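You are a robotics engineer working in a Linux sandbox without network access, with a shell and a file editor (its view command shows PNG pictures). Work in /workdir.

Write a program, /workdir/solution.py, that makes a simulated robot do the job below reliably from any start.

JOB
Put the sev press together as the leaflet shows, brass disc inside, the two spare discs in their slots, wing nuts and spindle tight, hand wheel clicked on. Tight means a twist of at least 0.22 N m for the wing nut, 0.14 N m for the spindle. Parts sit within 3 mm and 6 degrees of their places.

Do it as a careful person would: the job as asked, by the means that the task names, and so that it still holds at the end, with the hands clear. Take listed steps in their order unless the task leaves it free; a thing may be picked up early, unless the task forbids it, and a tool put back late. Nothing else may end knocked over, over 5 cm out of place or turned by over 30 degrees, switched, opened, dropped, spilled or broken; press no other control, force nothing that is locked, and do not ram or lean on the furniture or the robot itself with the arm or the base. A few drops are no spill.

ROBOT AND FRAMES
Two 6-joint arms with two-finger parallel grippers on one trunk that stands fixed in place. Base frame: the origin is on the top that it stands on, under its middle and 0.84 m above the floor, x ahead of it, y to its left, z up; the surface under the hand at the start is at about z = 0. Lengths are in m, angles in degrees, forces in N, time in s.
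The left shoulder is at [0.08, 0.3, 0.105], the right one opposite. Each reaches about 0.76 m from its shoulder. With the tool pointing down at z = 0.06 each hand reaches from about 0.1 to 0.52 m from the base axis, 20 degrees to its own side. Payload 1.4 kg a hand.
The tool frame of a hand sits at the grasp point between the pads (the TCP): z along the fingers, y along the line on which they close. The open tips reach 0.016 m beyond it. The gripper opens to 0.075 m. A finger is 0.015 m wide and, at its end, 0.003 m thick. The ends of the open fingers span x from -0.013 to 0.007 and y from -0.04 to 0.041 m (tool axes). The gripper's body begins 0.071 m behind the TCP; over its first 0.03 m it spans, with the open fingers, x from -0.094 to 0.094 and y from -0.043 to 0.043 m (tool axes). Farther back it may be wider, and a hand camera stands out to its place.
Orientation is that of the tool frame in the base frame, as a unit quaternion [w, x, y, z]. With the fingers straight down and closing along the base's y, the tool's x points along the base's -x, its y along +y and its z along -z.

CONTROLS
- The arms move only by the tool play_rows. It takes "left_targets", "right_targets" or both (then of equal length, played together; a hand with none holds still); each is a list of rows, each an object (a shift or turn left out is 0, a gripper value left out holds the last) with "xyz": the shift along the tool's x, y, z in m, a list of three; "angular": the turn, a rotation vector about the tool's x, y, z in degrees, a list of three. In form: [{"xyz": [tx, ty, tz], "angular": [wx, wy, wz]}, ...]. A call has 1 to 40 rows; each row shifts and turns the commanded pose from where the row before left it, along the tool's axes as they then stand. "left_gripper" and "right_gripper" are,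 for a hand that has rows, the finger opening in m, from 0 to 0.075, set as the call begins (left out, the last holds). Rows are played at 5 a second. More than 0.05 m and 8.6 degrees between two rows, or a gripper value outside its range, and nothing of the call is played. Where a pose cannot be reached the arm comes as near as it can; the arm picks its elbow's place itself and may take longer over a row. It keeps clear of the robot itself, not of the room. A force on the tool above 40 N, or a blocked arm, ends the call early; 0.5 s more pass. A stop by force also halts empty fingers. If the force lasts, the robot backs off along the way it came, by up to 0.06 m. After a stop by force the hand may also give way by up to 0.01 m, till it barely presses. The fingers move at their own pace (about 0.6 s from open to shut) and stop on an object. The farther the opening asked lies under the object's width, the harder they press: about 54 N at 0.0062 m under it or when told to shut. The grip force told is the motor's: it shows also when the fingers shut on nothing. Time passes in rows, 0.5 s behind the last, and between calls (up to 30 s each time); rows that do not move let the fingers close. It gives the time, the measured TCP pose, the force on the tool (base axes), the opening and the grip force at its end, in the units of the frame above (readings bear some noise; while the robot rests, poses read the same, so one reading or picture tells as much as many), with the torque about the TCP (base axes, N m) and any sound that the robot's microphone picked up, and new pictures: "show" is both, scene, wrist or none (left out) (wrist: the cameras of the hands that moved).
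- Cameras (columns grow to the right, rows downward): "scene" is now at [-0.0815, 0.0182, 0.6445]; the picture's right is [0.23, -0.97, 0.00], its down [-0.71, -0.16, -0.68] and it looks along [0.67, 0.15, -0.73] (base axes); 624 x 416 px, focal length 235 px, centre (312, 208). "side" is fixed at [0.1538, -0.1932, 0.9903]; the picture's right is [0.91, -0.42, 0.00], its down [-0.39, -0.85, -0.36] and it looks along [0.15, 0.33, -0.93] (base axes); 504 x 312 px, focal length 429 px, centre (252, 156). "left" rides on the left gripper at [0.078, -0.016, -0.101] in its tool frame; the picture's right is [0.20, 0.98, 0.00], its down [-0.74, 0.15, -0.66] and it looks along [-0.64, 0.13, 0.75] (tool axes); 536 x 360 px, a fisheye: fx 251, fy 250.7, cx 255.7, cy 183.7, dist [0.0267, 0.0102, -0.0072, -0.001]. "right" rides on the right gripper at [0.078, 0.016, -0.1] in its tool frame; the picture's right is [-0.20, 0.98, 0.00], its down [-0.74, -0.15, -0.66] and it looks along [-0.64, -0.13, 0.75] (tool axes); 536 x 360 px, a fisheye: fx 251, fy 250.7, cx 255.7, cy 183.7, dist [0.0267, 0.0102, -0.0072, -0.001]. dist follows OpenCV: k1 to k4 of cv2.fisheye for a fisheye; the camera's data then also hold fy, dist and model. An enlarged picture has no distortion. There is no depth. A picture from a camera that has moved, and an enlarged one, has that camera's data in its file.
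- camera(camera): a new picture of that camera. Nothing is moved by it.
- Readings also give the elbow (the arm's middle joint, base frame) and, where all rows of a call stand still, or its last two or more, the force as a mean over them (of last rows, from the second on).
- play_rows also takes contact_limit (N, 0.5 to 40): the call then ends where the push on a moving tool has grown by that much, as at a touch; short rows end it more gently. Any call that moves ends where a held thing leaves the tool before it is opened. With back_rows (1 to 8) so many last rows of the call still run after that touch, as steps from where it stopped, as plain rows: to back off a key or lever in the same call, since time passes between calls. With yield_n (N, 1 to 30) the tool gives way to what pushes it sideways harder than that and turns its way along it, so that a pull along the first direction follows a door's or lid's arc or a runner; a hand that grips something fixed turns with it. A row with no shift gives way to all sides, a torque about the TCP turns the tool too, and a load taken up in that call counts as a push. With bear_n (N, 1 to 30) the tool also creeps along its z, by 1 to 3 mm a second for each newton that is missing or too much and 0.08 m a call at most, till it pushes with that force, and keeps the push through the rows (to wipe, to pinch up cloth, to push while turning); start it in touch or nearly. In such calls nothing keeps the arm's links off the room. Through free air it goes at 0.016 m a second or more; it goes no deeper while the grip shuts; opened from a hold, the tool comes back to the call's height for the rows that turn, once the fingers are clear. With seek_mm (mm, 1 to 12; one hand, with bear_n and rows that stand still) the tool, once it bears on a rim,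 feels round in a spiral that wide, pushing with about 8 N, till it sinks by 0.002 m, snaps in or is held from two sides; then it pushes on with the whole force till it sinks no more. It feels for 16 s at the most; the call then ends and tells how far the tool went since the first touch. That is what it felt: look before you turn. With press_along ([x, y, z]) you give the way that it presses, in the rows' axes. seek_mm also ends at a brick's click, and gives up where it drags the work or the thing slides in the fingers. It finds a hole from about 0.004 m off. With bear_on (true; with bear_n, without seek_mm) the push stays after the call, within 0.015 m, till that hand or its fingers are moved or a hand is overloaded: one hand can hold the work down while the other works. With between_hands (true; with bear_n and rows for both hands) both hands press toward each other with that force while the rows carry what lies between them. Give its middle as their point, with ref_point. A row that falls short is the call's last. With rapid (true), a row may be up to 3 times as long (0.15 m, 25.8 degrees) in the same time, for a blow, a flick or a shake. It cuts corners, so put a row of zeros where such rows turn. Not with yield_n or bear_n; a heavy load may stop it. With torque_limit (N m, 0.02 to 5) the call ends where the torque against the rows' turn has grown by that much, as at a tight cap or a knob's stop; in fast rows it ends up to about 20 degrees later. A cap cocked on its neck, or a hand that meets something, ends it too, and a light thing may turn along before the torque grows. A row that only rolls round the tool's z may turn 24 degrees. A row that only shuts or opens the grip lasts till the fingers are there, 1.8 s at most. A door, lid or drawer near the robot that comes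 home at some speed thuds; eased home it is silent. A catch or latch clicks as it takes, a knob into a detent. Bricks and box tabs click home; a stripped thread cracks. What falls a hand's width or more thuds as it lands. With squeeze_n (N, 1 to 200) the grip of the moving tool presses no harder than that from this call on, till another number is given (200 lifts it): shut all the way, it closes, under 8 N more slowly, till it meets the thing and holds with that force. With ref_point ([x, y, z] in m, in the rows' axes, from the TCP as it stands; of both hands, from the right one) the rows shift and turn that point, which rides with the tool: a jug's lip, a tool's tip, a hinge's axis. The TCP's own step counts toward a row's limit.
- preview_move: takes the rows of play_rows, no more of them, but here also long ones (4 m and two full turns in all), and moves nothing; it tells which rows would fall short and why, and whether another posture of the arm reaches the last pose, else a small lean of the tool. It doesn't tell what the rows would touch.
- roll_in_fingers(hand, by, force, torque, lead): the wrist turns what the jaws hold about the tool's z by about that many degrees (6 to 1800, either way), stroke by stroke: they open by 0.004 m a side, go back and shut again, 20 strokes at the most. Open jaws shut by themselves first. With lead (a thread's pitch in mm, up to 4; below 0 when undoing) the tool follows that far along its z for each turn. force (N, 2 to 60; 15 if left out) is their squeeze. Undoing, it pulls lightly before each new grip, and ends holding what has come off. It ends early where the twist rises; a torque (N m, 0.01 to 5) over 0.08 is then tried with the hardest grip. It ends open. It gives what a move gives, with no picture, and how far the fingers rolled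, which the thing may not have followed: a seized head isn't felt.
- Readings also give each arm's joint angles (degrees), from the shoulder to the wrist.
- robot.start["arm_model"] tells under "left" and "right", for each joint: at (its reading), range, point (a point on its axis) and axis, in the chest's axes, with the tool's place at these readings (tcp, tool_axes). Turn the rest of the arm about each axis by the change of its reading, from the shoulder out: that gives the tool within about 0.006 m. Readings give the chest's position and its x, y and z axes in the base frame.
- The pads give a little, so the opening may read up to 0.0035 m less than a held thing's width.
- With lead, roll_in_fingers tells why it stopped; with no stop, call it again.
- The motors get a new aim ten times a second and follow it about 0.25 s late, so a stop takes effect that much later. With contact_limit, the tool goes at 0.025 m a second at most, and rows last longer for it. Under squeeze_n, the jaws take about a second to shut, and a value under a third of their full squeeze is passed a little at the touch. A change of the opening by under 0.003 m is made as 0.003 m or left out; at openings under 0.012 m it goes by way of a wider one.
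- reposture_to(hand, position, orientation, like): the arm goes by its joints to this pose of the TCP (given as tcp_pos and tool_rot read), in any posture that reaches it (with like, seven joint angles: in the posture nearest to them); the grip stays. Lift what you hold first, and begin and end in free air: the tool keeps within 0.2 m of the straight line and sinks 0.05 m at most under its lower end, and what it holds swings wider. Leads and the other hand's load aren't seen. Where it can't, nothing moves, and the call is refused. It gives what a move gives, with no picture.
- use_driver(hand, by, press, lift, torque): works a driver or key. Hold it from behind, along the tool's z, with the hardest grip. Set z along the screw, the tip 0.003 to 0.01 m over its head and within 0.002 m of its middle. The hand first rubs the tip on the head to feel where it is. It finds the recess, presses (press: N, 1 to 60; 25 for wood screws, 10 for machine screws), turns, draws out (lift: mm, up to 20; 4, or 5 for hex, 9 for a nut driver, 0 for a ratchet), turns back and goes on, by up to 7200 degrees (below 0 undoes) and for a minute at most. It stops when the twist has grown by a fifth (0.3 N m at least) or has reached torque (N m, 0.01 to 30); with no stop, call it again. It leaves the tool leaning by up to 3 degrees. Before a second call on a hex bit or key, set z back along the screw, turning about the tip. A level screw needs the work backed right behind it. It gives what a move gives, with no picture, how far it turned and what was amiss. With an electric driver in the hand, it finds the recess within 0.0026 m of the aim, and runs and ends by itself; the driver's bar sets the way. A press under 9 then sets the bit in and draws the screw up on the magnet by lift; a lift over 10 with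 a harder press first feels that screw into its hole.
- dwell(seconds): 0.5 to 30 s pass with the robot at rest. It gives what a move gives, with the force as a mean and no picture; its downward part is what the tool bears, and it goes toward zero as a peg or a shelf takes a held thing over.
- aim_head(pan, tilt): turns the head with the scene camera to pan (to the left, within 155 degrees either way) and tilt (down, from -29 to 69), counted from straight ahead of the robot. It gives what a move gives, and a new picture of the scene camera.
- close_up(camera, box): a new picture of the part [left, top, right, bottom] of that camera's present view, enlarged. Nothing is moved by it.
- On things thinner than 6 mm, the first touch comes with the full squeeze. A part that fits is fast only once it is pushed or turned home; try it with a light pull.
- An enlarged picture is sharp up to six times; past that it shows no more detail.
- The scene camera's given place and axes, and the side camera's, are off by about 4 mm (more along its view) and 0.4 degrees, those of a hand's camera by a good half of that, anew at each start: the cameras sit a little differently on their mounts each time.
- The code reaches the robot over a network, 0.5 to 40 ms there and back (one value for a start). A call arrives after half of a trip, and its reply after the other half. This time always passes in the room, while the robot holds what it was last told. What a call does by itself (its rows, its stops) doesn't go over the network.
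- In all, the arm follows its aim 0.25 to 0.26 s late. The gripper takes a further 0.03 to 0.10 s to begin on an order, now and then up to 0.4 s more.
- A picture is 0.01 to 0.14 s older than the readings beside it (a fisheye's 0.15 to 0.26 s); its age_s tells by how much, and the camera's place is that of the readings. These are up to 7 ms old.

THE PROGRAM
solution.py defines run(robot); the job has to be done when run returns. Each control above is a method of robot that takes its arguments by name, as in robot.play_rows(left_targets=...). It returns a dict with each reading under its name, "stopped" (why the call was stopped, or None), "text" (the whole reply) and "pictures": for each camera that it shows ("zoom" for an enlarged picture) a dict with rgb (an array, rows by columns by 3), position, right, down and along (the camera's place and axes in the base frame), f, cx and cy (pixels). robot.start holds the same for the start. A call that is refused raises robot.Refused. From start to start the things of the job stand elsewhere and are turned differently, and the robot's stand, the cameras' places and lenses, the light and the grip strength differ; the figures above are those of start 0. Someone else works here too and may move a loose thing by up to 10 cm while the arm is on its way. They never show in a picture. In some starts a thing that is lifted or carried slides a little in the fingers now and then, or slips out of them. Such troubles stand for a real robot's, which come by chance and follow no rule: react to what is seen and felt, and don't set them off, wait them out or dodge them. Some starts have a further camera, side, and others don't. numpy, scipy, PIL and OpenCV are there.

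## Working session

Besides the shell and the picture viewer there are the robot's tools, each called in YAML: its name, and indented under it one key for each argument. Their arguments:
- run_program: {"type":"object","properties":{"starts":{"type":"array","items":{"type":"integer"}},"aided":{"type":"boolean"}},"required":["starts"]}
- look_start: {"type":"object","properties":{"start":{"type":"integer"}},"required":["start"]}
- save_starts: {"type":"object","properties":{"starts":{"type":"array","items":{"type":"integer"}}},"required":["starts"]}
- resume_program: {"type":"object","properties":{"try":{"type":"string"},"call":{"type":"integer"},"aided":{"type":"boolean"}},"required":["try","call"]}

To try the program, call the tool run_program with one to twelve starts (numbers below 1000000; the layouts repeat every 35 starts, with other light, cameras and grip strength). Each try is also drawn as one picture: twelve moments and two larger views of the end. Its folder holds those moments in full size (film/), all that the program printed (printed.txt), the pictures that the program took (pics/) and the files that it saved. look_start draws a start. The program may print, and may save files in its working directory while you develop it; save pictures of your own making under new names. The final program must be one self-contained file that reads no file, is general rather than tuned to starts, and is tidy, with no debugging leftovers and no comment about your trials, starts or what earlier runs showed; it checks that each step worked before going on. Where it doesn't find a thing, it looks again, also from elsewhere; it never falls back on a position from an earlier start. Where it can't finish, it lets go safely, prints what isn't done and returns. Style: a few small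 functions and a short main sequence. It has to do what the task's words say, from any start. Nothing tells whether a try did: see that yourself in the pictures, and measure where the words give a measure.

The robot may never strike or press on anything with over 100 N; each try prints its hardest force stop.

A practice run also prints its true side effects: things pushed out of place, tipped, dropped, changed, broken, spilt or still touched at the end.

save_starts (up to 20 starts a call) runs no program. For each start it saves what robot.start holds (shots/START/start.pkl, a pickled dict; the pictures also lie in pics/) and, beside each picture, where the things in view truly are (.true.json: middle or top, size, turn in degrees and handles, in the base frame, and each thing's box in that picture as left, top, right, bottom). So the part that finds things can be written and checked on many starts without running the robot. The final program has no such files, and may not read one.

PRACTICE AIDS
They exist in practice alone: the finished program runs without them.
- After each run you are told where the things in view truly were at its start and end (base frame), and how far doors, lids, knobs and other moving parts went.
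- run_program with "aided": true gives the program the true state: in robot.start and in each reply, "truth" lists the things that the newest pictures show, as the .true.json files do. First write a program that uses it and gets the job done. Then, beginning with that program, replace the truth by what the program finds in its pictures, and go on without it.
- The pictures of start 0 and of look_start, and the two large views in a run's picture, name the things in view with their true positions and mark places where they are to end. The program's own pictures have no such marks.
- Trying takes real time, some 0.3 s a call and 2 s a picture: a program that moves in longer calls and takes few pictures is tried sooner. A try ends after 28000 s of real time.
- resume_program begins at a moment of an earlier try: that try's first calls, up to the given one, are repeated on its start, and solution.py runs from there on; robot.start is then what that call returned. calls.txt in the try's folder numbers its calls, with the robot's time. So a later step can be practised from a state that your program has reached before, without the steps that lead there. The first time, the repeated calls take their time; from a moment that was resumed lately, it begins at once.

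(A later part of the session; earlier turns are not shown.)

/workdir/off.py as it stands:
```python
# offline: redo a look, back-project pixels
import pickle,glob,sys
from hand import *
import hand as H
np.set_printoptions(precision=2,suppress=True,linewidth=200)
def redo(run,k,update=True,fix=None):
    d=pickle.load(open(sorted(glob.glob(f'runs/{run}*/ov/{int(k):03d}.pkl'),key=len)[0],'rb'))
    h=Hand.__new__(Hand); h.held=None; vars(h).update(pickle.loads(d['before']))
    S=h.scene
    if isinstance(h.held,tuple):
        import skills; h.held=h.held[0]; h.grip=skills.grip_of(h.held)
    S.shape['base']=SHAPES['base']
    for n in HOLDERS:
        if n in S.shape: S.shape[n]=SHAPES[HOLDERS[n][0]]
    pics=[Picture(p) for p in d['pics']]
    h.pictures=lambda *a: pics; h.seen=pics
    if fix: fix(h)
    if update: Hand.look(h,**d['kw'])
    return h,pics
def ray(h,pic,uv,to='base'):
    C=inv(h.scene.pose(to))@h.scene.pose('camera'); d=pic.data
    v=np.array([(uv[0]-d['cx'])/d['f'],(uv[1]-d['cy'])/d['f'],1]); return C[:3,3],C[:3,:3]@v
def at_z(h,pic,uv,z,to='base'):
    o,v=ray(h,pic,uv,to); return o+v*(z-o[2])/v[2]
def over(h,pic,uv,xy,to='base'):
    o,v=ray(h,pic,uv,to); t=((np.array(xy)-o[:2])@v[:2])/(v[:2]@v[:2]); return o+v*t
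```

View /workdir/tmp/a.png

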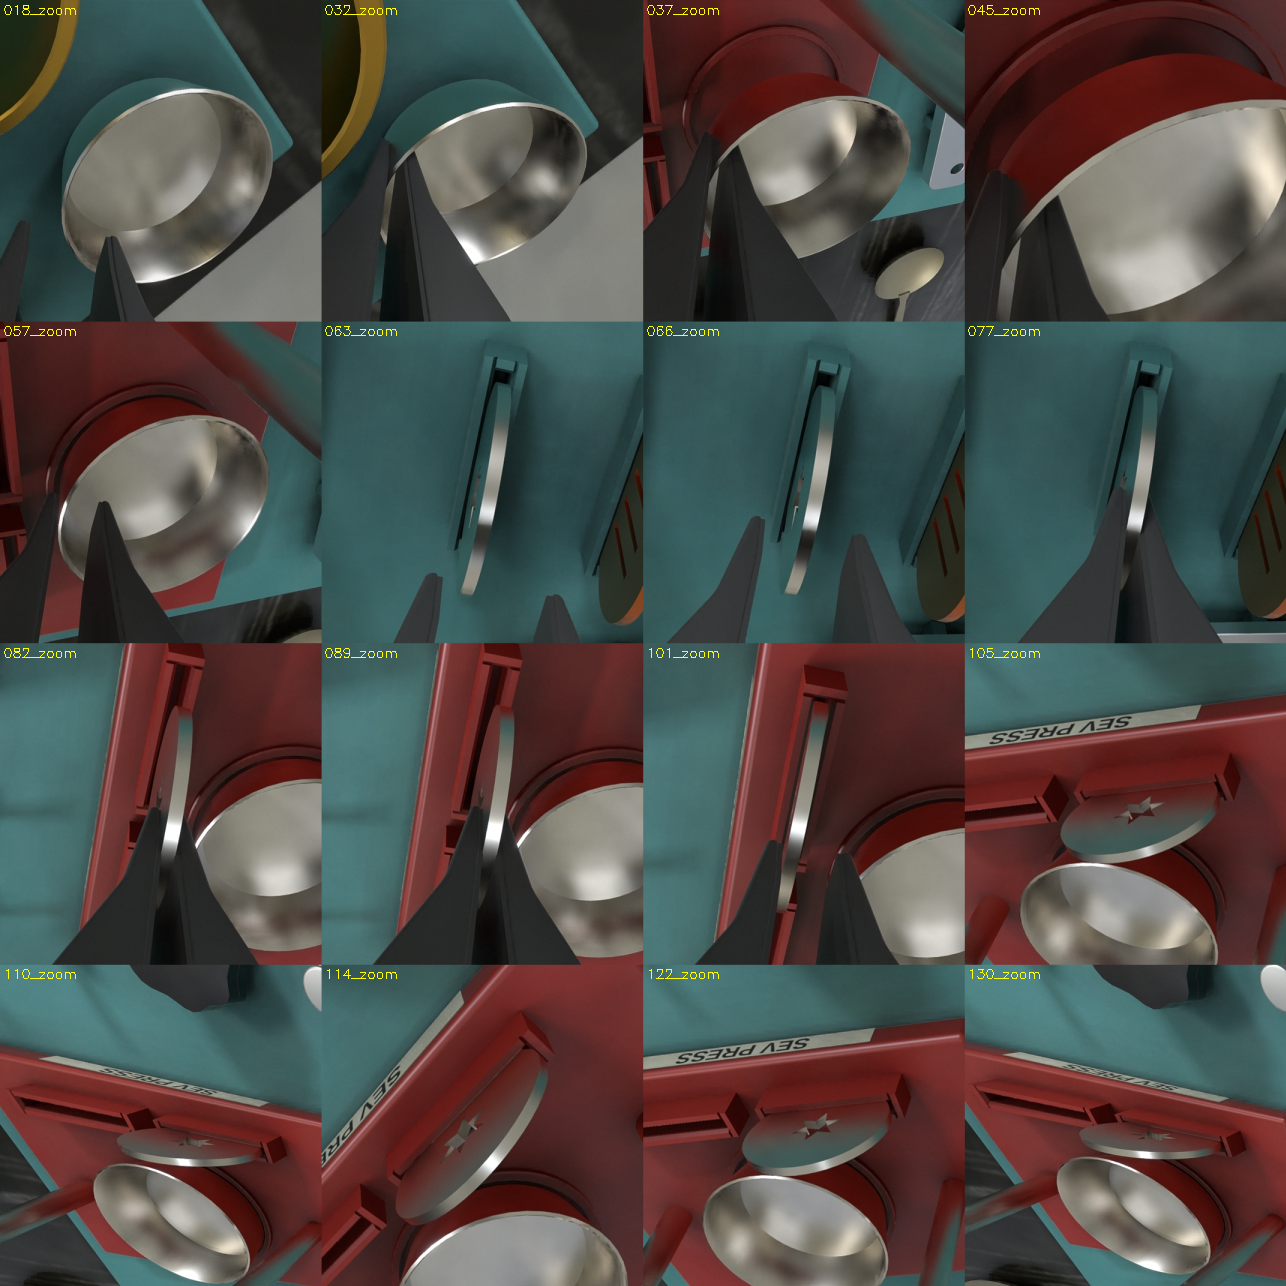

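```bash
cd /workdir && cat runs/046_start82/printed.txt runs/046_start84/printed.txt runs/046_start85/printed.txt; wc -l core.py hand.py skills.py; sed -n 1,330p skills.py
```

```text
cradle: it has slipped from the fingers
spindle: it has slipped from the fingers
The press is put together.
cradle: it has slipped from the fingers
cradle: no room to take the cradle
cradle: no room to take the cradle
cradle: no room to take the cradle
cradle: no room to take the cradle
Stopped: no room to take the cradle.
Not done: cradle, brass disc, ring, barrel, piston, bridge, first nut, second nut, spindle, wheel
cradle: it has slipped from the fingers
The press is put together.
  553 core.py
  361 hand.py
  737 skills.py
 1651 total
from hand import *

# ----------------------------------------------------------------------- grips

class Grip:
    """How a part is taken: a point of the part goes to a spot of the pads, as seen at the part's seat.

    It fits again after a turn of the part by period. Play tells along and about which axes the part can move in it.
    """

    def __init__(self, point, yaw, lean, width, spot=(0, 8), tilt=0, squeeze=30, period=10, play=(1, 1, 1, 1, 1, 1)):
        self.point, self.width, self.squeeze, self.period = np.array(point, float), width, squeeze, period
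        self.spot, self.play = np.array([spot[0], 0, spot[1]], float), np.array(play)
        self.axes, self.opening = frame(point, (0, 0, yaw)), min(width + 16, 75)
        self.tool = tool_pose(point, yaw, lean, tilt) @ frame(-self.spot)


BY_ITS_FACES = (1, 0.3, 1, 0.1, 1, 0.1)
GRIPS = {
    'bowl': Grip((-30, 8, 19), -105, 0, 4, spot=(-3, 8), tilt=15),
    'disc': Grip((0, 0, 40), 0, 0, 3, period=180, play=BY_ITS_FACES),
    'spacer': Grip((0, 0, 43), -30, 38, 19.7, spot=(0, 9)),
    'cradle': Grip((-19.8, -19.8, 12.5), -45, 31, 3.4, spot=(2.3, 11.3), squeeze=45, period=180),
    'brass disc': Grip((0, 0, 1.5), -90, 37, 51, spot=(2, 11), squeeze=20),
    'ring': Grip((0, 23.5, 2), 0, 17, 4, spot=(1, 11), squeeze=15, period=90),
    'barrel': Grip((0, 0, 58), -40, 18, 51),
    'piston': Grip((0, 0, 47), -40, 26, 14, spot=(0, 10)),
    'bridge': Grip((0, 0, 14), -62, 27, 25.8, spot=(2, 13), period=180),
    'nut': Grip((0, 0, 7), 0, 28, 14.4, spot=(2, 13), period=180),
    'spindle': Grip((0, 0, 39), -10, 30, 26.7, spot=(0, 9), period=30),
    'wheel': Grip((0, 0, 16), -35, 30, 45, spot=(0, 9), period=45),
}
# For parts that have fallen over or lie awkwardly.
LEANS = (20, 35, 50, 60, 70, 80, 90, 105, 5, -15, -30, -45, -60, -75, -90, 120, -110, 135, -130)
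SPARE_GRIPS = {
    'bowl': [Grip((-30, 8, 19), -105, lean, 4, spot=(-1, 9), tilt=15) for lean in (0, 15, -15, 30)],
    'disc': [Grip((0, 0, 40), 0, lean, 3, play=BY_ITS_FACES) for lean in (0, 20, -20)],
    'spacer': [Grip((0, 0, z), 0, lean, 19.7, spot=(0, 10)) for z in (40, 28) for lean in LEANS],
    'cradle': [Grip((-19.8, side * 19.8, 12.5), side * 45, lean, 3.4, spot=(2.3, 11.3), squeeze=45, period=180)
               for side in (-1, 1) for lean in (31, 20, 40)],
    'brass disc': [Grip((0, 0, 1.5), -90, lean, 51, spot=(5.3, 13), squeeze=20) for lean in (25, 37, 15, 0)],
    'ring': [Grip((0, 23.5, 2), 0, lean, 4, spot=(4, 12.5), squeeze=15) for lean in (17, 25, 0)],
    'barrel': [Grip((0, 0, 52), 0, lean, 51) for lean in LEANS],
    'piston': [Grip((0, 0, 47), 0, lean, 14, spot=(0, 10)) for lean in LEANS],
    'bridge': [Grip((0, 0, 14), yaw, lean, 25.8, spot=(2, 13), period=180)
               for yaw in range(-90, 91, 20) for lean in LEANS[:2]],
    'nut': [Grip((0, 0, 7), 0, lean, 14.4, spot=(2, 13), period=180) for lean in LEANS]
    + [Grip((0, 0, 14), yaw, lean, 34.4, spot=(1, 9), period=180) for yaw in (90, 71, 109) for lean in LEANS],
    'spindle': [Grip((0, 0, 39), 0, lean, 26.7, spot=(0, 9), period=30) for lean in LEANS],
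    'wheel': [Grip((0, 0, 16), 0, lean, 45, spot=(0, 9), period=45) for lean in LEANS],
}
TWO_SIDED, LONG, FLAT = ('disc', 'spacer', 'brass disc', 'ring', 'barrel'), ('cradle', 'bridge'), ('brass disc', 'ring')


def kind_of(name):
    return HOLDERS[name][0]


def grip_of(name):
    return GRIPS[kind_of(name)]


def middle_of(kind):
    """The axes at a part's middle, with z along its own axis."""
    heights = np.concatenate([solid.corners[:, 2] for solid in SHAPES[kind]])
    return raised(UPRIGHT if kind == 'disc' else np.eye(4), (heights.min() + heights.max()) / 2)


def likenesses(kind, period):
    """The turns that leave a part looking the same."""
    return [middle_of(kind) @ frame(turn=(flip, 0, 0)) @ spin(turn) @ inv(middle_of(kind))
            for flip in ((0, 180) if kind in TWO_SIDED else (0,)) for turn in range(0, 360, period)]


# --------------------------------------------------------------------- finding

def spot_on(scene, name):
    """The middle and the radius of an enlarged picture of a body."""
    corners = np.concatenate([solid.corners for solid in scene.shape[name]])
    centre = (corners.min(0) + corners.max(0)) / 2
    return apply(scene.pose(name), centre), norm(corners - centre, axis=1).max() + 12


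def standing_guesses(hand, name, yaws):
    """The likeliest places, round its last one, where a missed thing may stand."""
    scene, was = hand.scene, hand.scene.local[name]
    taken = [scene.local[other][:2, 3] for other in HOLDERS
             if other != name and scene.parent[other] == 'mat' and hand.fits.get(other, 0) > PRESENT]
    floors = {floor_at(name, frame(place)) for place in ((0, 0, 0), (999, 0, 0), HOLDERS.get(name, (0,) * 4)[1:])}
    centres = [frame((*was[:2, 3], floor), (0, 0, yaw_of(was))) for floor in floors]
    found = [fit for centre in centres for fit in search(*hand.shot, scene.shape[name], centre, 110, yaws)]
    return best_of([(score, pose) for score, pose in found if abs(floor_at(name, pose) - pose[2, 3]) < 1
                    and all(norm(pose[:2, 3] - place) > 15 for place in taken)], 4)


def yaws_of(scene, name):
    period = grip_of(name).period if name in HOLDERS else 60
    return np.arange(-period / 2, period / 2, max(3, 300 / spot_on(scene, name)[1])) if period > 45 else (0,)


def fit_at(hand, name, pose, sigma):
    hand.scene.put(name, 'mat', pose, sigma)
    return hand.look(spot_on(hand.scene, name)).get(name, 0)


def find_standing(hand, name):
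    """Looks closely for a missed thing: in its old place, shifted, and also turned. Whether it is found."""
    scene, was = hand.scene, hand.scene.local[name]
    if fit_at(hand, name, was, STANDING) > PRESENT:
        return True
    for yaws in ((0,), yaws_of(scene, name)):
        tried = [(fit_at(hand, name, pose, MOVED), scene.local[name]) for pose in standing_guesses(hand, name, yaws)]
        fit, pose = max(tried, key=lambda item: item[0], default=(0, was))
        scene.put(name, 'mat', pose if fit > SURE else was, STANDING)
        if fit > SURE:
            return True
    return False


def attitudes(kind):
    """Poses of a part that cover the ways in which it may lie, with its middle over the origin."""
    corners = np.concatenate([solid.corners for solid in SHAPES[kind]])
    step = np.clip(800 / norm(np.ptp(corners, axis=0)), 10, 20)
    rolls = range(-42, 43, 6) if kind in LONG else range(0, 180, 20) if kind == 'nut' else [0]
    for tilt in np.arange(0, 35 if kind in LONG else 95 if kind in TWO_SIDED else 130, step):
        ways = np.linspace(0, 360, 1 + int(360 * np.sin(np.radians(tilt)) / step), endpoint=False)
        for way, roll in product(ways, rolls):
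            pose = spin(way) @ frame(turn=(0, tilt, 0)) @ spin(roll - way) @ inv(middle_of(kind))
            yield raised(pose, -apply(pose, corners)[:, 2].min())


def fallen_guesses(hand, name, earlier, mounted):
    """The likeliest poses of a lost part, on the ground or up on the press, where the view has changed.

    The parts that were mounted since the earlier shot don't count as a change.
    """
    scene, found = hand.scene, []
    known = [(scene.shape[body], inv(scene.pose('camera')) @ scene.pose(body)) for body in ('fingers', *mounted)]
    vacated = [(scene.shape[part], inv(hand.shot[1]) @ frame(HOLDERS[part][1:])) for part in (name, *mounted)]
    changes = Changes(*hand.shot, *earlier, known + vacated)
    surface, poses = cloud(scene.shape[name], 3), list(attitudes(kind_of(name)))
    for ray in changes.spots(scene.local[name][:3, 3], 4):
        ground = floor_at(name, frame(changes.on_level(ray, 20)))
        for level in (ground, 22, 50, 78, 105, 130, 155):
            x, y, _ = changes.on_level(ray, level + 12)
            if level == ground or abs(x) < 70 and abs(y) < 90:
                found += [changes.match(scene.shape[name], surface, frame((x, y, level)) @ pose) for pose in poses]
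    return best_of([fit for fit in found if fit[0] > 15], 16)


def weigh(name, pose, shots):
    """Fits a guess to the pictures from several views. Returns how much edge bears it out, its fit and its pose."""
    for loose in (1, 0.4):
        sigma, middle, cov, counts, fits = loose * LOOSE, middle_of(kind_of(name)), None, [], []
        for scene, pictures in shots:
            scene, slot = deepcopy(scene), scene.slots[name]
            scene.put(name, 'mat', pose, sigma, middle)
            scene.cov[slot, slot] = scene.cov[slot, slot] if cov is None else cov
            fits.append(scene.update(pictures, [name], REACHES).get(name, 0))
            counts.append(len(scene.visible_edges(pictures[0], [name], 2).get(name, [()])[0]))
            pose, cov = scene.local[name], scene.cov[slot, slot] + 0.1 * np.eye(6)
    return np.dot(counts, np.subtract(fits, 0.35)), np.dot(counts, fits) / (sum(counts) + 10), pose


def sighted(name, pose, shots):
    """Fits a guess to the first view, and moves it along the line of sight to where the others agree best."""
    pose = weigh(name, pose, shots[:1])[2]
    views = [inv(scene.pose('camera')) @ scene.pose('mat') for scene, _ in shots]
    ray = (inv(views[0]) - pose @ middle_of(kind_of(name)))[:3, 3]
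    shifts, scores = np.outer(np.arange(-21, 28), ray / norm(ray)), np.zeros(49)
    for view, (scene, (picture, *_)) in zip(views[1:], shots[1:]):
        points, normals = own_edges(picture, scene.shape[name], view @ pose)
        if len(points):
            scores += picture.agreement(points + (shifts @ view[:3, :3].T)[:, None], normals)
    return frame(shifts[scores.argmax()]) @ pose


def settled(name, pose):
    """A measured pose, put right where it is close to resting upright or on the ground."""
    kind = kind_of(name)
    for same in likenesses(kind, 360):
        if (pose @ same)[2, 2] > 0.995 and abs((pose @ same)[2, 3] - floor_at(name, pose)) < 3:
            return frame((*(pose @ same)[:2, 3], floor_at(name, pose)), (0, 0, yaw_of(pose @ same)))
    gap = apply(pose, cloud(SHAPES[kind]))[:, 2].min() - floor_at(name, pose)
    return raised(pose, -gap) if gap < 2 else pose


def views_of(scene, name):
    """Views that show all places where a part may be. The piston's seat shows only from right above."""
    return VIEWS + [scene.local['base'] @ SEATS[name].at(SEATS[name].clear) @ grip_of(name).tool] * (name == 'piston')


def best_guess(hand, name, views, earlier, mounted=()):
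    """Looks for a lost part in its holder, in its seat, standing elsewhere or fallen over. Returns (fit, pose)."""
    scene, seat, shots, fallen = hand.scene, SEATS[name], [], []
    poses = [frame(HOLDERS[name][1:]), scene.local['base'] @ seat.at(seat.pose[2, 3] + 4 * (kind_of(name) in THREADS))]
    for view in views:
        view_from(hand, view, 20)
        poses += standing_guesses(hand, name, yaws_of(scene, name))[:2]
        if earlier and not shots:
            fallen = fallen_guesses(hand, name, earlier, mounted)
        places = [scene.pose('mat') @ frame((pose @ middle_of(kind_of(name)))[:3, 3]) for pose in fallen + poses]
        spots = [(place[:3, 3], spot_on(scene, name)[1] + 15) for place in best_of([(0, place) for place in places], 5)]
        shots.append((deepcopy(scene), hand.pictures(*spots)))
    poses += fallen + [sighted(name, pose, shots) for pose in fallen]
    return max((weigh(name, pose, shots) for pose in poses), key=lambda result: result[0])[1:]


def find_lost(hand, name):
    """Looks for a lost part over the mat, and then on the table before it."""
    scene = hand.scene
    fit, pose = best_guess(hand, name, views_of(scene, name), hand.before.get(name))
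    if fit < SURE and hand.bare:
        mounted = [part for part in HOLDERS if scene.parent[part] == 'base']
        views = [frame(shift) @ near_view(scene) for shift in ((0, 0, 0), (40, 10, 0))]
        fit, pose = best_guess(hand, name, views, hand.bare, mounted)
    if fit < SURE:
        raise Trouble(f'the {name} is not in sight')
    scene.put(name, 'mat', settled(name, pose), LOOSE / 4, middle_of(kind_of(name)))
    hand.lost.discard(name)


def locate(hand, name):
    """Makes sure from above where the base and the loose parts stand; for this part, also from other sides."""
    scene = hand.scene
    scene.doubt('mat', (0.2, 0.2, 0, 0, 0, 0.05))
    scene.doubt('base', PUSHED)
    for view in VIEWS:
        fits = view_from(hand, view, 20)
        loose = [thing for thing in HOLDERS if scene.parent[thing] == 'mat' and thing not in hand.lost]
        if view is VIEWS[0]:
            hand.before.update({thing: hand.shot for thing in loose
                                if fits.get(thing, 0) > PRESENT and in_holder(scene, thing)})
        missed = [thing for thing in ('base', *loose)
                  if fits.get(thing, thing != name) < PRESENT and not find_standing(hand, thing)]
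        if name not in missed and 'base' not in missed:
            break
    if 'base' in missed:
        raise Trouble('the base is not in sight')
    if name in missed:
        hand.lose(name)
    if name in hand.lost:
        find_lost(hand, name)


def in_holder(scene, name):
    return bool(norm(scene.local[name][:3, 3] - HOLDERS[name][1:]) < 5)


# ---------------------------------------------------------------------- taking

def seat_for(scene, name, grip):
    """The part's seat, turned and with its release raised so that the hand has room with this grip, or None."""
    seat, kind = copy(SEATS[name]), kind_of(name)
    turns = range(0, 360, 360 if kind in FLAT else 180 if kind in LONG or kind == 'disc' else 15)
    poses = sorted((seat.pose @ spin(turn) for turn in turns), key=lambda pose: abs(yaw_of(pose @ grip.axes) + 35))
    maps = [Obstacles(scene, grip.width + 15, margin, without=[name]) for margin in (4, 0)]
    releases = [seat.release, *np.arange(seat.release + 20, seat.entry - 25, 20)]
    for seat.release, room, seat.pose in product(releases, maps, poses):
        if room.allows([scene.pose('base') @ seat.at(z) @ grip.tool for z in (seat.release, seat.entry, seat.clear)]):
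            return seat
    return None


def free_grips(scene, name, grips):
    """The grips that the hand can take, the roomiest first, each with the turn of the part at which it fits.

    A holder leaves room for the fingers round its part, but the ring has to be taken between its rails.
    """
    part, grips = scene.pose(name), list(grips)
    without = [name] + ['stands'] * (in_holder(scene, name) and name != 'ring')
    for margin in (14, 9, 5, 2, 0):
        maps = {opening: Obstacles(scene, opening, margin, without) for opening in {grip.opening for grip in grips}}
        for grip in grips[:]:
            turns = likenesses(kind_of(name), grip.period)
            for same in sorted(turns, key=lambda same: norm(turn_of(part @ same @ grip.axes))):
                tool = part @ same @ grip.tool
                if abs(tool[2, 1]) < 0.8 and maps[grip.opening].allows([above(tool, height) for height in (0, 20, 45)]):
                    grips.remove(grip)
                    yield grip, same
                    break


def choose_grip(scene, name, tried=()):
    """A grip that serves both where the part is and at its seat: (grip, turn, seat).

    The usual one comes first, then the spare ones that were tried least.
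    """
    for grip, same in free_grips(scene, name, [grip_of(name)]):
        return grip, same, SEATS[name]
    for grip, same in sorted(free_grips(scene, name, SPARE_GRIPS[kind_of(name)]), key=lambda g: tried.count(g[0])):
        if seat := seat_for(scene, name, grip):
            return grip, same, seat
    return None


def see(hand, name):
    if hand.look(spot_on(hand.scene, name)).get(name, 0) < PRESENT:
        hand.lost.add(name)
        raise Trouble(f'the {name} is not where it was thought to be')


def grasp(hand, name, grip, same, seat=None):
    """Comes down on the part by sight, shuts the fingers and learns how it sits between them."""
    scene, hand.seat = hand.scene, seat
    scene.doubt(name, STANDING)
    hand.travel(above(scene.pose(name) @ same @ grip.tool, 45), grip.opening)
    see(hand, name)
    hand.move(above(scene.pose(name) @ same @ grip.tool, 12), step=12, rest=1)
    see(hand, name)
    hand.approach(scene.pose(name) @ same @ grip.tool, [grip.spot], 0.7, 0.7)
    hand.play([], width=0, rest=4, squeeze_n=grip.squeeze)
    if not 0.5 * grip.width < hand.width < grip.width + 2.5:
        hand.play([], width=grip.opening, rest=2)
        if not in_holder(scene, name):
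            hand.lost.add(name)
        raise Trouble(f'the fingers have missed the {name}')
    hand.held, hand.grip, hand.taken_at = name, grip, scene.pose(name) @ same
    meant = inv(grip.tool) @ grip.axes
    off = inv(hand.pose @ meant) @ hand.taken_at @ grip.axes
    held = meant @ frame(off[:3, 3] * (1, 0, 1), turn_of(off) * grip.play[3:]) @ inv(grip.axes)
    sigma = grip.play * (0.4, 0.3, 0.4, 0.7, 1.5, 1) * (1 if grip is grip_of(name) else 3)
    scene.put(name, 'tool', held, sigma, grip.axes)
    hand.look(spot_on(scene, name))


def release(hand, parent):
    """Stops pressing, opens the fingers a little and draws them up."""
    scene, name = hand.scene, hand.held
    hand.move(hand.pose, touching=True)
```

```bash
cd /workdir && cat t65.py; cat t60.py; ls runs/046_start84/pics/*.png | sed 's/.*\///' | sort -n | tail -60 | tr '\n' ' '
```

```text
from t60 import *
import re
def last(run):
    k=re.findall(r'look (\d+)',open(f'runs/{run}/trace.txt').read())[-1]; return redo(run,k)[0]
def why(S,name,kind,w):
    part=S.pose(name); O=Obstacles(S,w,0,[name])
    for i,g in enumerate(SPARE_GRIPS[kind]):
        best=None
        for same in likenesses(kind,g.period):
            T=part@same@g.tool
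            if abs(T[2,1])<.4 and T[2,2]<-.5:
                P=apply(O.to_mat,apply(T,O.points)); c=np.rint(P[:,:2]/2+300).astype(int); d=P[:,2]-O.heights[c[:,0],c[:,1]]; k=d.argmin()
                r=(d[k].round(1),LEANS[i%19],'z',T[:3,2].round(2),'x',T[:3,0].round(2),O.points[k].round(0),P[k].round(0),'reach',O.reached([T]),O.reached([above(T,45)]))
                if not best or r[0]>best[0]: best=r
        if best: print(*best)
if __name__=='__main__':
  for run in ('044_start11','044_start12','044_start15'):
    h=last(run); S=h.scene
    for n in ('piston','bowl','star disc','ribbon disc','ring','brass disc'): S.put(n,'base',SEATS[n].pose,STANDING)
    print(run,(S.local['spindle']@middle_of('spindle'))[:3,3],'axis',S.local['spindle'][:3,2])
    G=list(free_grips(S,'spindle',SPARE_GRIPS['spindle'])); print([(LEANS[SPARE_GRIPS['spindle'].index(g)],seat_for(S,'spindle',g) is not None) for g,_ in G])
    if not G: why(S,'spindle','spindle',42.7)
  print('seatable',[LEANS[i] for i,g in enumerate(SPARE_GRIPS['spindle']) if seat_for(S,'spindle',g)])
from off import *
from skills import *
import pickle,time
def st(run,name):
    n,N,s=pickle.load(open(f'runs/{run}/ck_{name}.pkl','rb')); h=Hand.__new__(Hand); vars(h).update(pickle.loads(s)); return h
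if __name__=='__main__':
  h=st('042_start78','wheel'); S=h.scene; K=S.kinematics
  print(K.points.round(0),K.range)
  pic=list(h.before.values())[0][0]
  S.shape['fingers']=gripper_shape(20)
  P=np.array([(x,y,15) for x in range(90,211,15) for y in range(-40,281,20) if np.hypot(x-60,y-300)>100])
  res=[]
  O=Obstacles(S,20,20)
  for x,y,z,yaw,lean in product((130,160,190,220),(100,140,180),(150,190,220),(-50,-70,-90,-110),(-20,-10,0,10)):
    T=tool_pose((x,y,z),yaw,lean)
    if not O.allows([T]): continue
    C=T@S.local['camera']; Q=apply(inv(C),P); ok=pic.shows(Q)&unhidden(Q,[(S.shape['fingers'],inv(S.local['camera']))])
    a=K.inverse(T)
    res.append((ok.mean(),x,y,z,yaw,lean,a.round(0),C[:3,3].round(0)))
  res.sort(key=lambda r:-r[0])
  for r in res[:25]: print(r)
162_zoom.png 168_left.png 169_zoom.png 173_left.png 174_zoom.png 175_zoom.png 180_left.png 181_zoom.png 182_zoom.png 194_left.png 195_zoom.png 196_zoom.png 209_left.png 210_zoom.png 212_left.png 215_left.png 216_zoom.png 218_left.png 219_zoom.png 225_left.png 226_zoom.png 230_left.png 231_zoom.png 232_zoom.png 238_left.png 239_zoom.png 240_zoom.png 250_left.png 251_zoom.png 253_left.png 255_left.png 256_zoom.png 259_left.png 260_zoom.png 265_left.png 266_zoom.png 270_left.png 273_left.png 274_left.png 276_zoom.png 277_zoom.png 278_zoom.png 279_zoom.png 281_left.png 282_left.png 284_zoom.png 285_zoom.png 286_zoom.png 287_zoom.png 288_zoom.png 290_left.png 291_left.png 293_zoom.png 294_zoom.png 295_zoom.png 296_zoom.png 297_zoom.png 300_left.png 302_left.png 304_left.png 
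```

```bash
cd /workdir && sed -n 330,737p skills.py
```

```text
    hand.move(hand.pose, touching=True)
    scene.put(name, parent, inv(scene.pose(parent)) @ scene.pose(name), MOVED)
    hand.held = None
    hand.play([], width=hand.grip.width + 8, rest=2, touching=True)
    hand.move(above(hand.pose, 25), step=8, rest=1)


def set_down(hand, place):
    scene, name = hand.scene, hand.held
    hand.travel(raised(place @ inv(scene.local[name]), 45))
    hand.look(spot_on(scene, name))
    for height in (28, 14, 1):
        hand.approach(raised(place @ inv(scene.local[name]), height), [scene.local[name][:3, 3]])
    hand.move(raised(hand.pose, -3), touching=True)
    release(hand, 'mat')
    scene.put(name, 'mat', inv(scene.pose('mat')) @ place, MOVED)


def free_places(scene, name):
    """Poses of a part, lying as it does but turned about the upright, on free ground of the mat."""
    ground, chance = Obstacles(scene, 0, 20, without=[name]), np.random.default_rng(0)
    surface, middle = cloud(scene.shape[name]), (scene.pose(name) @ middle_of(kind_of(name)))[:3, 3]
    for _ in range(600):
        spot = apply(scene.pose('mat'), (chance.uniform(-140, 0), chance.uniform(-80, 280), 0))
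        pose = frame(spot, (0, 0, chance.uniform(0, 360))) @ frame(-middle) @ scene.pose(name)
        pose = raised(pose, MAT_TOP - apply(pose, surface)[:, 2].min())
        if ground.clear(apply(pose, surface)):
            yield pose


def lay_aside(hand, name):
    """Moves a part that lies awkwardly to a place from which it can be taken to its seat."""
    trial = deepcopy(hand.scene)
    grips = list(free_grips(trial, name, SPARE_GRIPS[kind_of(name)]))[:4]
    for place in islice(free_places(hand.scene, name), 60 * bool(grips)):
        trial.put(name, 'mat', inv(trial.pose('mat')) @ place, STANDING)
        for grip, same in grips:
            room = Obstacles(trial, grip.opening, 5, without=[name])
            if room.allows([above(place @ same @ grip.tool, height) for height in (0, 45)]):
                if not choose_grip(trial, name):
                    break
                grasp(hand, name, grip, same)
                hand.move(raised(hand.pose, 45), step=12)
                return set_down(hand, place @ same)
    raise Trouble(f'no room to take the {name}')


def take(hand, name):
    """Picks the part up in a grip that will do at its seat."""
    if not choose_grip(hand.scene, name):
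        lay_aside(hand, name)
        locate(hand, name)
    choice = choose_grip(hand.scene, name, hand.tried)
    if not choice:
        raise Trouble(f'no room to take the {name}')
    hand.tried.append(choice[0])
    grasp(hand, name, *choice)


# --------------------------------------------------------------------- placing

class Seat:
    """Where a part ends on the base. Heights of its foot: clear of all, where it starts in, where it is let go.

    A part that would tip in its seat is nudged against the wall toward which it leans.
    """

    def __init__(self, x, y, z, clear, entry, release, yaw=0, tilt=0, keys=((0, 0, 0),), nudge=(0, 0)):
        self.pose, self.clear, self.entry, self.release = frame((x, y, z), (0, 0, yaw)), clear, entry, release
        self.tilt, self.keys, self.nudge = frame(turn=(tilt, 0, 0)), np.array(keys, float), nudge

    def at(self, height):
        return raised(self.pose, height - self.pose[2, 3]) @ self.tilt


HOLES = ((0, POST_Y, 0), (0, -POST_Y, 0))
# In the order of the leaflet.
SEATS = {
    'bowl': Seat(0, 0, 22, 45, 24, 22),
    'star disc': Seat(-49, 32, 22, 48, 35, 22, yaw=-90, tilt=1.5, nudge=(-4, 0)),
    'ribbon disc': Seat(-49, -32, 22, 48, 35, 22, yaw=-90, tilt=1.5, nudge=(-4, 0)),
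    'first spacer': Seat(0, -POST_Y, 22, 186, 155, 44),
    'second spacer': Seat(0, POST_Y, 22, 186, 155, 44),
    'cradle': Seat(0, 0, 72, 186, 155, 73, keys=HOLES),
    'brass disc': Seat(0, 0, 77.6, 115, 99, 94.5, tilt=18),
    'ring': Seat(0, 0, 80.6, 111, 99, 92, tilt=15),
    'barrel': Seat(0, 0, 83.7, 105, 90.5, 83.7),
    'piston': Seat(0, 0, 80.6, 167, 153, 99),
    'bridge': Seat(0, 0, 155, 188, 176.5, 155, keys=HOLES),
    'first nut': Seat(0, POST_Y, 163.3, 190, 176, 169, yaw=10),
    'second nut': Seat(0, -POST_Y, 163.3, 190, 176, 169, yaw=-10),
    'spindle': Seat(0, 0, 143.5, 185, 173, 153.5),
    'wheel': Seat(0, 0, 191.3, 218, 204, 193),
}


def on_base(scene, name):
    return inv(scene.pose('base')) @ scene.pose(name)


def holding_at(hand, height, aside=(0, 0)):
    """The tool's pose that puts the held part in line with its seat, its foot at this height."""
    scene = hand.scene
    return scene.pose('base') @ frame((*aside, 0)) @ hand.seat.at(height) @ inv(scene.local[hand.held])


def line_up(hand, name, height, within=0.5, aside=(0, 0)):
    hand.approach(holding_at(hand, height, aside), apply(hand.scene.local[name], hand.seat.keys), within)


def look_at_seat(hand, name, least_fit=0):
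    """Looks at the held part and the rim of its seat. A part that has moved far in the fingers has to be taken anew."""
    scene, seat, spot = hand.scene, hand.seat, frame(hand.grip.spot)
    fits = hand.look(spot_on(scene, name), (apply(scene.pose('base') @ seat.at(seat.entry), seat.keys[0]), 30))
    moved = inv(scene.local[name] @ hand.grip.tool @ spot) @ spot
    if fits.get('base', 0) < PRESENT:
        raise Trouble('the base is not where it was thought to be')
    if fits.get(name, 0) < least_fit or norm(moved[:3, 3]) > 10 or norm(turn_of(moved)) > 15:
        raise Trouble('it has moved in the fingers')


def bring(hand, name):
    """Lifts the held part and carries it over its seat."""
    scene, seat = hand.scene, hand.seat
    hand.move(raised(hand.pose, 45), step=12)
    hand.travel(holding_at(hand, seat.clear))
    scene.doubt(name, hand.grip.play * (0.5, 0.2, 0.5, 0.3, 1, 0.5), hand.grip.axes)
    look_at_seat(hand, name)
    line_up(hand, name, seat.clear - 4, 1.3)


def press_in(hand, name, direction):
    """Presses the lined-up part down; if it catches on the rim, slides it to and fro there. Whether it went in."""
    scene, seat, start = hand.scene, hand.seat, hand.pose
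    side = apply(spin(direction), (5, 0, 0))
    sweep = [frame(k * side) @ raised(start, -6) for k in (0, -1, 1, 0)]
    for stops in ([], sweep):
        hand.move(*stops, raised(start, -12), step=2, touching=True, rest=1)
        if on_base(scene, name)[2, 3] < max(seat.entry - 4, (seat.entry + seat.release) / 2):
            return True
    return False


def lower(hand, name):
    """Lowers a part that has started in, a second time more firmly. Whether it has gone all the way."""
    seat = hand.seat
    for beyond, short in ((3, 3), (12, 6)):
        hand.move(holding_at(hand, seat.release - beyond, seat.nudge), step=8, touching=True, rest=1)
        if on_base(hand.scene, name)[2, 3] < seat.release + short:
            return True
    return False


def insert(hand, name):
    """Lines the held part up over the rim of its seat and lowers it in; if it catches, lifts it and tries again."""
    scene, seat = hand.scene, hand.seat
    for count in range(10):
        hand.move(holding_at(hand, seat.entry + 8), step=6)
        look_at_seat(hand, name, FAIR)
        line_up(hand, name, seat.entry + 2, aside=apply(spin(137 * count), (0.5 * np.sqrt(count), 0, 0))[:2])
        if press_in(hand, name, yaw_of(scene.pose(name) @ hand.grip.axes) + 60 * count) and lower(hand, name):
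            return
        scene.doubt(name, hand.grip.play * (0.2, 0.1, 0.2, 0.3, 0.7, 0.3), hand.grip.axes)
    raise Trouble(f'the {name} does not go in')


def dip(hand, name):
    """A flat part as wide as the cup goes in with its far edge first, up to the cup's wall."""
    seat = hand.seat
    hand.move(holding_at(hand, seat.entry + 4), step=6)
    look_at_seat(hand, name, FAIR)
    line_up(hand, name, seat.release, aside=(0, 1))
    hand.move(frame((0, -3, 0)) @ hand.pose, touching=True, rest=1)


def click_on(hand, name):
    """Presses the held part straight down, harder and harder, till it clicks."""
    scene, start, hand.heard = hand.scene, hand.pose, ''
    angles, point = scene.angles + scene.offsets, scene.pose(name)[:3, 3]
    hand.play([], width=0, rest=2, squeeze_n=55, touching=True)
    for force in range(8, 41, 4):
        aim = scene.kinematics.pressing(angles, point, force) @ scene.local['tool']
        if hand.move(aim, step=4, rest=1, touching=True) or 'snap' in hand.heard or hand.pose[2, 3] < start[2, 3] - 10:
            break
    hand.move(start, step=8, rest=1, touching=True)
    if 'snap' not in hand.heard:
        raise Trouble(f'the {name} does not click on')


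# -------------------------------------------------------------------- checking

def at_seat(scene, name, slack=1):
    """Whether the scene has the part at its seat, within so many times the job's tolerances."""
    middle = middle_of(kind_of(name))
    off = inv(SEATS[name].pose @ middle) @ on_base(scene, name) @ middle
    return norm(off[:3, 3]) < 2.8 * slack and abs(off[2, 2]) > np.cos(np.radians(5.5 * slack))


def seated(hand, name):
    """Looks whether the part sits in its seat. The edges of the flat parts show only faintly in the cup."""
    scene, pose, sigma = hand.scene, SEATS[name].pose, (1, 1, 0.5, 1.5, 1.5, 2)
    scene.put(name, 'base', pose, sigma)
    if hand.look(spot_on(scene, name)).get(name, 0) < SURE and kind_of(name) == 'disc':
        hand.choose(name, [pose @ frame(turn=(lean, 0, 0)) for lean in range(-12, 13, 4)], sigma)
    return hand.fits.get(name, 0) > (PRESENT if kind_of(name) in FLAT else SURE) and at_seat(scene, name)


def stir(hand):
    """Moves the barrel about in its cup, so that a piston that rests on the ring's lip slips off it."""
    scene, grip = hand.scene, GRIPS['barrel']
    start, goal = hand.pose, scene.pose('base') @ SEATS['barrel'].pose @ grip.tool
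    hand.travel(raised(goal, 30), 67)
    hand.look(spot_on(scene, 'barrel'))
    goal = scene.pose('base') @ SEATS['barrel'].pose @ grip.tool
    hand.approach(goal, [grip.spot])
    hand.play([], width=0, rest=4, squeeze_n=grip.squeeze)
    lap = [frame((x, y, 0)) @ goal for x, y in circle(4.5, corners=8)]
    hand.move(*lap, *lap, goal, step=3, touching=True, rest=1)
    hand.play([], width=67, rest=2)
    hand.move(raised(goal, 30), start, step=10, rest=1)


def check_seat(hand, name):
    """Looks at the part in its seat, in doubt also from other sides."""
    for stirs_left in reversed(range(4 if name == 'piston' else 1)):
        if seated(hand, name):
            return
        if stirs_left:
            stir(hand)
    for view in views_of(hand.scene, name):
        view_from(hand, view)
        if seated(hand, name):
            return
    hand.lose(name)
    raise Trouble(f'the {name} does not sit right')


# -------------------------------------------------------------------- screwing

# Pitch, the turn after which a grip fits again, the opening that clears the part, and the torque to reach.
THREADS = {'nut': (1, 90, 46, 0.4), 'spindle': (1.5, 30, 40, 0.3)}
THREADED = (0.15, 0.15, 0.6, 0.3, 0.3, 5)


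def tool_yaw(hand):
    return yaw_of(hand.pose @ spin(90)) - 90


def round_axis(scene, name, yaw, sink=0):
    """The tool's pose, at any yaw in the room, in the grip of a screw that stands in its thread."""
    grip = grip_of(name)
    return frame(scene.pose(name)[:3, 3] - (0, 0, sink), (0, 0, yaw - yaw_of(grip.axes))) @ grip.tool


def swing(hand, name, start, end, sink=0, **options):
    yaws = np.linspace(start, end, 1 + int(np.ceil(abs(end - start) / 8)))[1:]
    return hand.play([round_axis(hand.scene, name, yaw, sink) for yaw in yaws], **options)


def twist(hand, name, end, sink):
    """Grips the screw and turns it to the end of the stroke, in small steps where it resists. Whether it is tight."""
    torque = THREADS[kind_of(name)][3]
    stopped = swing(hand, name, tool_yaw(hand), end, sink, width=0, squeeze_n=45, wait=1, rest=1, touching=True,
                    torque_limit=0.6 * torque)
    felt = [hand.reply['left_wrist_torque'][2]]
    if stopped or felt[0] > 0.5 * torque:
        for yaw in np.arange(tool_yaw(hand), end - 8, -4):
            if hand.width < 0.75 * grip_of(name).width:
                break
            swing(hand, name, yaw, yaw - 4, sink, rest=2, touching=True)
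            felt.append(hand.reply['left_wrist_torque'][2])
            if min(felt[-2:]) > torque:
                return True
    return False


def in_thread(scene, name, height, yaw):
    pose = frame((*SEATS[name].pose[:2, 3], height), (0, 0, yaw - yaw_of(scene.pose('base'))))
    scene.put(name, 'base', pose, THREADED)


def follow_screw(hand, name):
    """Looks how far the screw has got; it may have lagged behind the fingers, or stand at another height."""
    expected, lags = hand.scene.local[name], range(0, grip_of(name).period, 10)
    hand.look(spot_on(hand.scene, name))
    for enough, rises in ((CLEAR, [0]), (SURE, range(-8, 9, 2))):
        if hand.fits.get(name, 0) < enough:
            hand.choose(name, [raised(expected, rise) @ spin(lag) for rise in rises for lag in lags], THREADED)
    if hand.fits.get(name, 0) < FAIR:
        hand.lose(name)
        raise Trouble(f'the {name} is not in its thread')


def set_on(hand, name, latest):
    """Sets the open fingers round the screw, as far back in the stroke as its shape allows."""
    scene, grip = hand.scene, grip_of(name)
    follow_screw(hand, name)
    yaw = latest - (latest - yaw_of(scene.pose(name) @ grip.axes)) % THREADS[kind_of(name)][1]
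    if abs(yaw - tool_yaw(hand)) > 5:
        swing(hand, name, tool_yaw(hand), yaw)
    hand.approach(round_axis(scene, name, tool_yaw(hand)), [grip.spot], 1.5, 1.5, 3)


def screw_down(hand, name):
    """Turns the screw down in strokes about the direction from the shoulder, where the wrist has most room."""
    scene, seat = hand.scene, SEATS[name]
    pitch, _, opening, _ = THREADS[kind_of(name)]
    x, y, _ = scene.pose(name)[:3, 3] - scene.kinematics.points[0]
    middle, gripped, hand.held = np.degrees(np.arctan2(y, x)), hand.held, None
    in_thread(scene, name, on_base(scene, name)[2, 3], yaw_of(scene.pose(name)))
    if not gripped:
        hand.travel(raised(round_axis(scene, name, middle + 44), 30), opening)
        follow_screw(hand, name)
        hand.move(round_axis(scene, name, middle + 44), step=10, rest=1)
        set_on(hand, name, middle + 57)
    for _ in range(60):
        start, height = tool_yaw(hand), on_base(scene, name)[2, 3]
        tight = twist(hand, name, middle - 47, 2.5 if height > seat.release - 1 else 0.5)
        turn = tool_yaw(hand) - start
        in_thread(scene, name, height + pitch * turn / 360, yaw_of(scene.pose(name)) + turn)
        swing(hand, name, tool_yaw(hand), middle + 44, width=opening, wait=1, rest=1)
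        set_on(hand, name, middle + 57)
        if tight and on_base(scene, name)[2, 3] < seat.pose[2, 3] + 2:
            hand.move(raised(hand.pose, 25), step=8)
            return
    raise Trouble(f'the {name} does not get tight')


# --------------------------------------------------------------------- the job

# These parts stay where they are once they are roughly in: screws start too high, the others can't be taken out again.
SLACK = {'nut': 4, 'spindle': 4, 'piston': 2, 'brass disc': 2, 'ring': 2, 'wheel': 2}


def deliver(hand, name):
    """Takes a part to its seat. Only a screw in its usual grip stays in the fingers."""
    take(hand, name)
    bring(hand, name)
    (dip if kind_of(name) in FLAT else insert)(hand, name)
    if name == 'wheel':
        click_on(hand, name)
    if kind_of(name) not in THREADS or hand.grip is not grip_of(name):
        release(hand, 'base')


def mount(hand, name):
    """One step of the leaflet: finds the part, puts it in its place and checks it there."""
    locate(hand, name)
    if not at_seat(hand.scene, name, SLACK.get(kind_of(name), 1)) or name == 'wheel' and 'snap' not in hand.heard:
        deliver(hand, name)
    if kind_of(name) in THREADS:
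        screw_down(hand, name)
    else:
        check_seat(hand, name)


def put_back(hand):
    """Draws the held part up out of its seat, if it is in there, and sets it down where it was taken."""
    seat, pose = hand.seat, on_base(hand.scene, hand.held)
    if seat and norm((pose - seat.pose)[:2, 3]) < 15 and pose[2, 3] < seat.clear:
        hand.move(raised(hand.pose, seat.clear - pose[2, 3]), step=8)
    set_down(hand, hand.taken_at)


def put_below(hand):
    """The last resort: lowers the held part onto whatever is under it."""
    lowest = apply(hand.scene.pose(hand.held), cloud(hand.scene.shape[hand.held]))[:, 2].min()
    hand.move(raised(hand.pose, -lowest), step=5, contact_limit=8, touching=True)
    hand.lost.add(hand.held)
    release(hand, 'mat')


def back_off(hand):
    """Sets down what the hand holds, and lifts the hand."""
    for put in (put_back, put_below):
        with suppress(Trouble, hand.robot.Refused):
            if hand.held:
                put(hand)
    with suppress(Trouble, hand.robot.Refused):
        if not Obstacles(hand.scene, hand.width, 14).clear_for(hand.pose):
            hand.move(raised(hand.pose, 40), step=10)


def persist(hand, name, tries=5):
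    """Mounts a part; after any trouble it lets go, looks anew and starts the step again."""
    for left in reversed(range(tries)):
        try:
            return mount(hand, name)
        except (Trouble, hand.robot.Refused) as trouble:
            print(f'{name}: {trouble}')
            back_off(hand)
            if not left or hand.held:
                raise


def run(robot):
    hand, left = Hand(robot), list(SEATS)
    try:
        find_kit(hand)
        gauge_camera(hand)
        survey(hand)
        while left:
            persist(hand, left[0])
            left.pop(0)
        view_from(hand, VIEWS[0])
    except (Trouble, robot.Refused) as trouble:
        print(f'Stopped: {trouble}.')
    print('Not done: ' + ', '.join(left) if left else 'The press is put together.')
```

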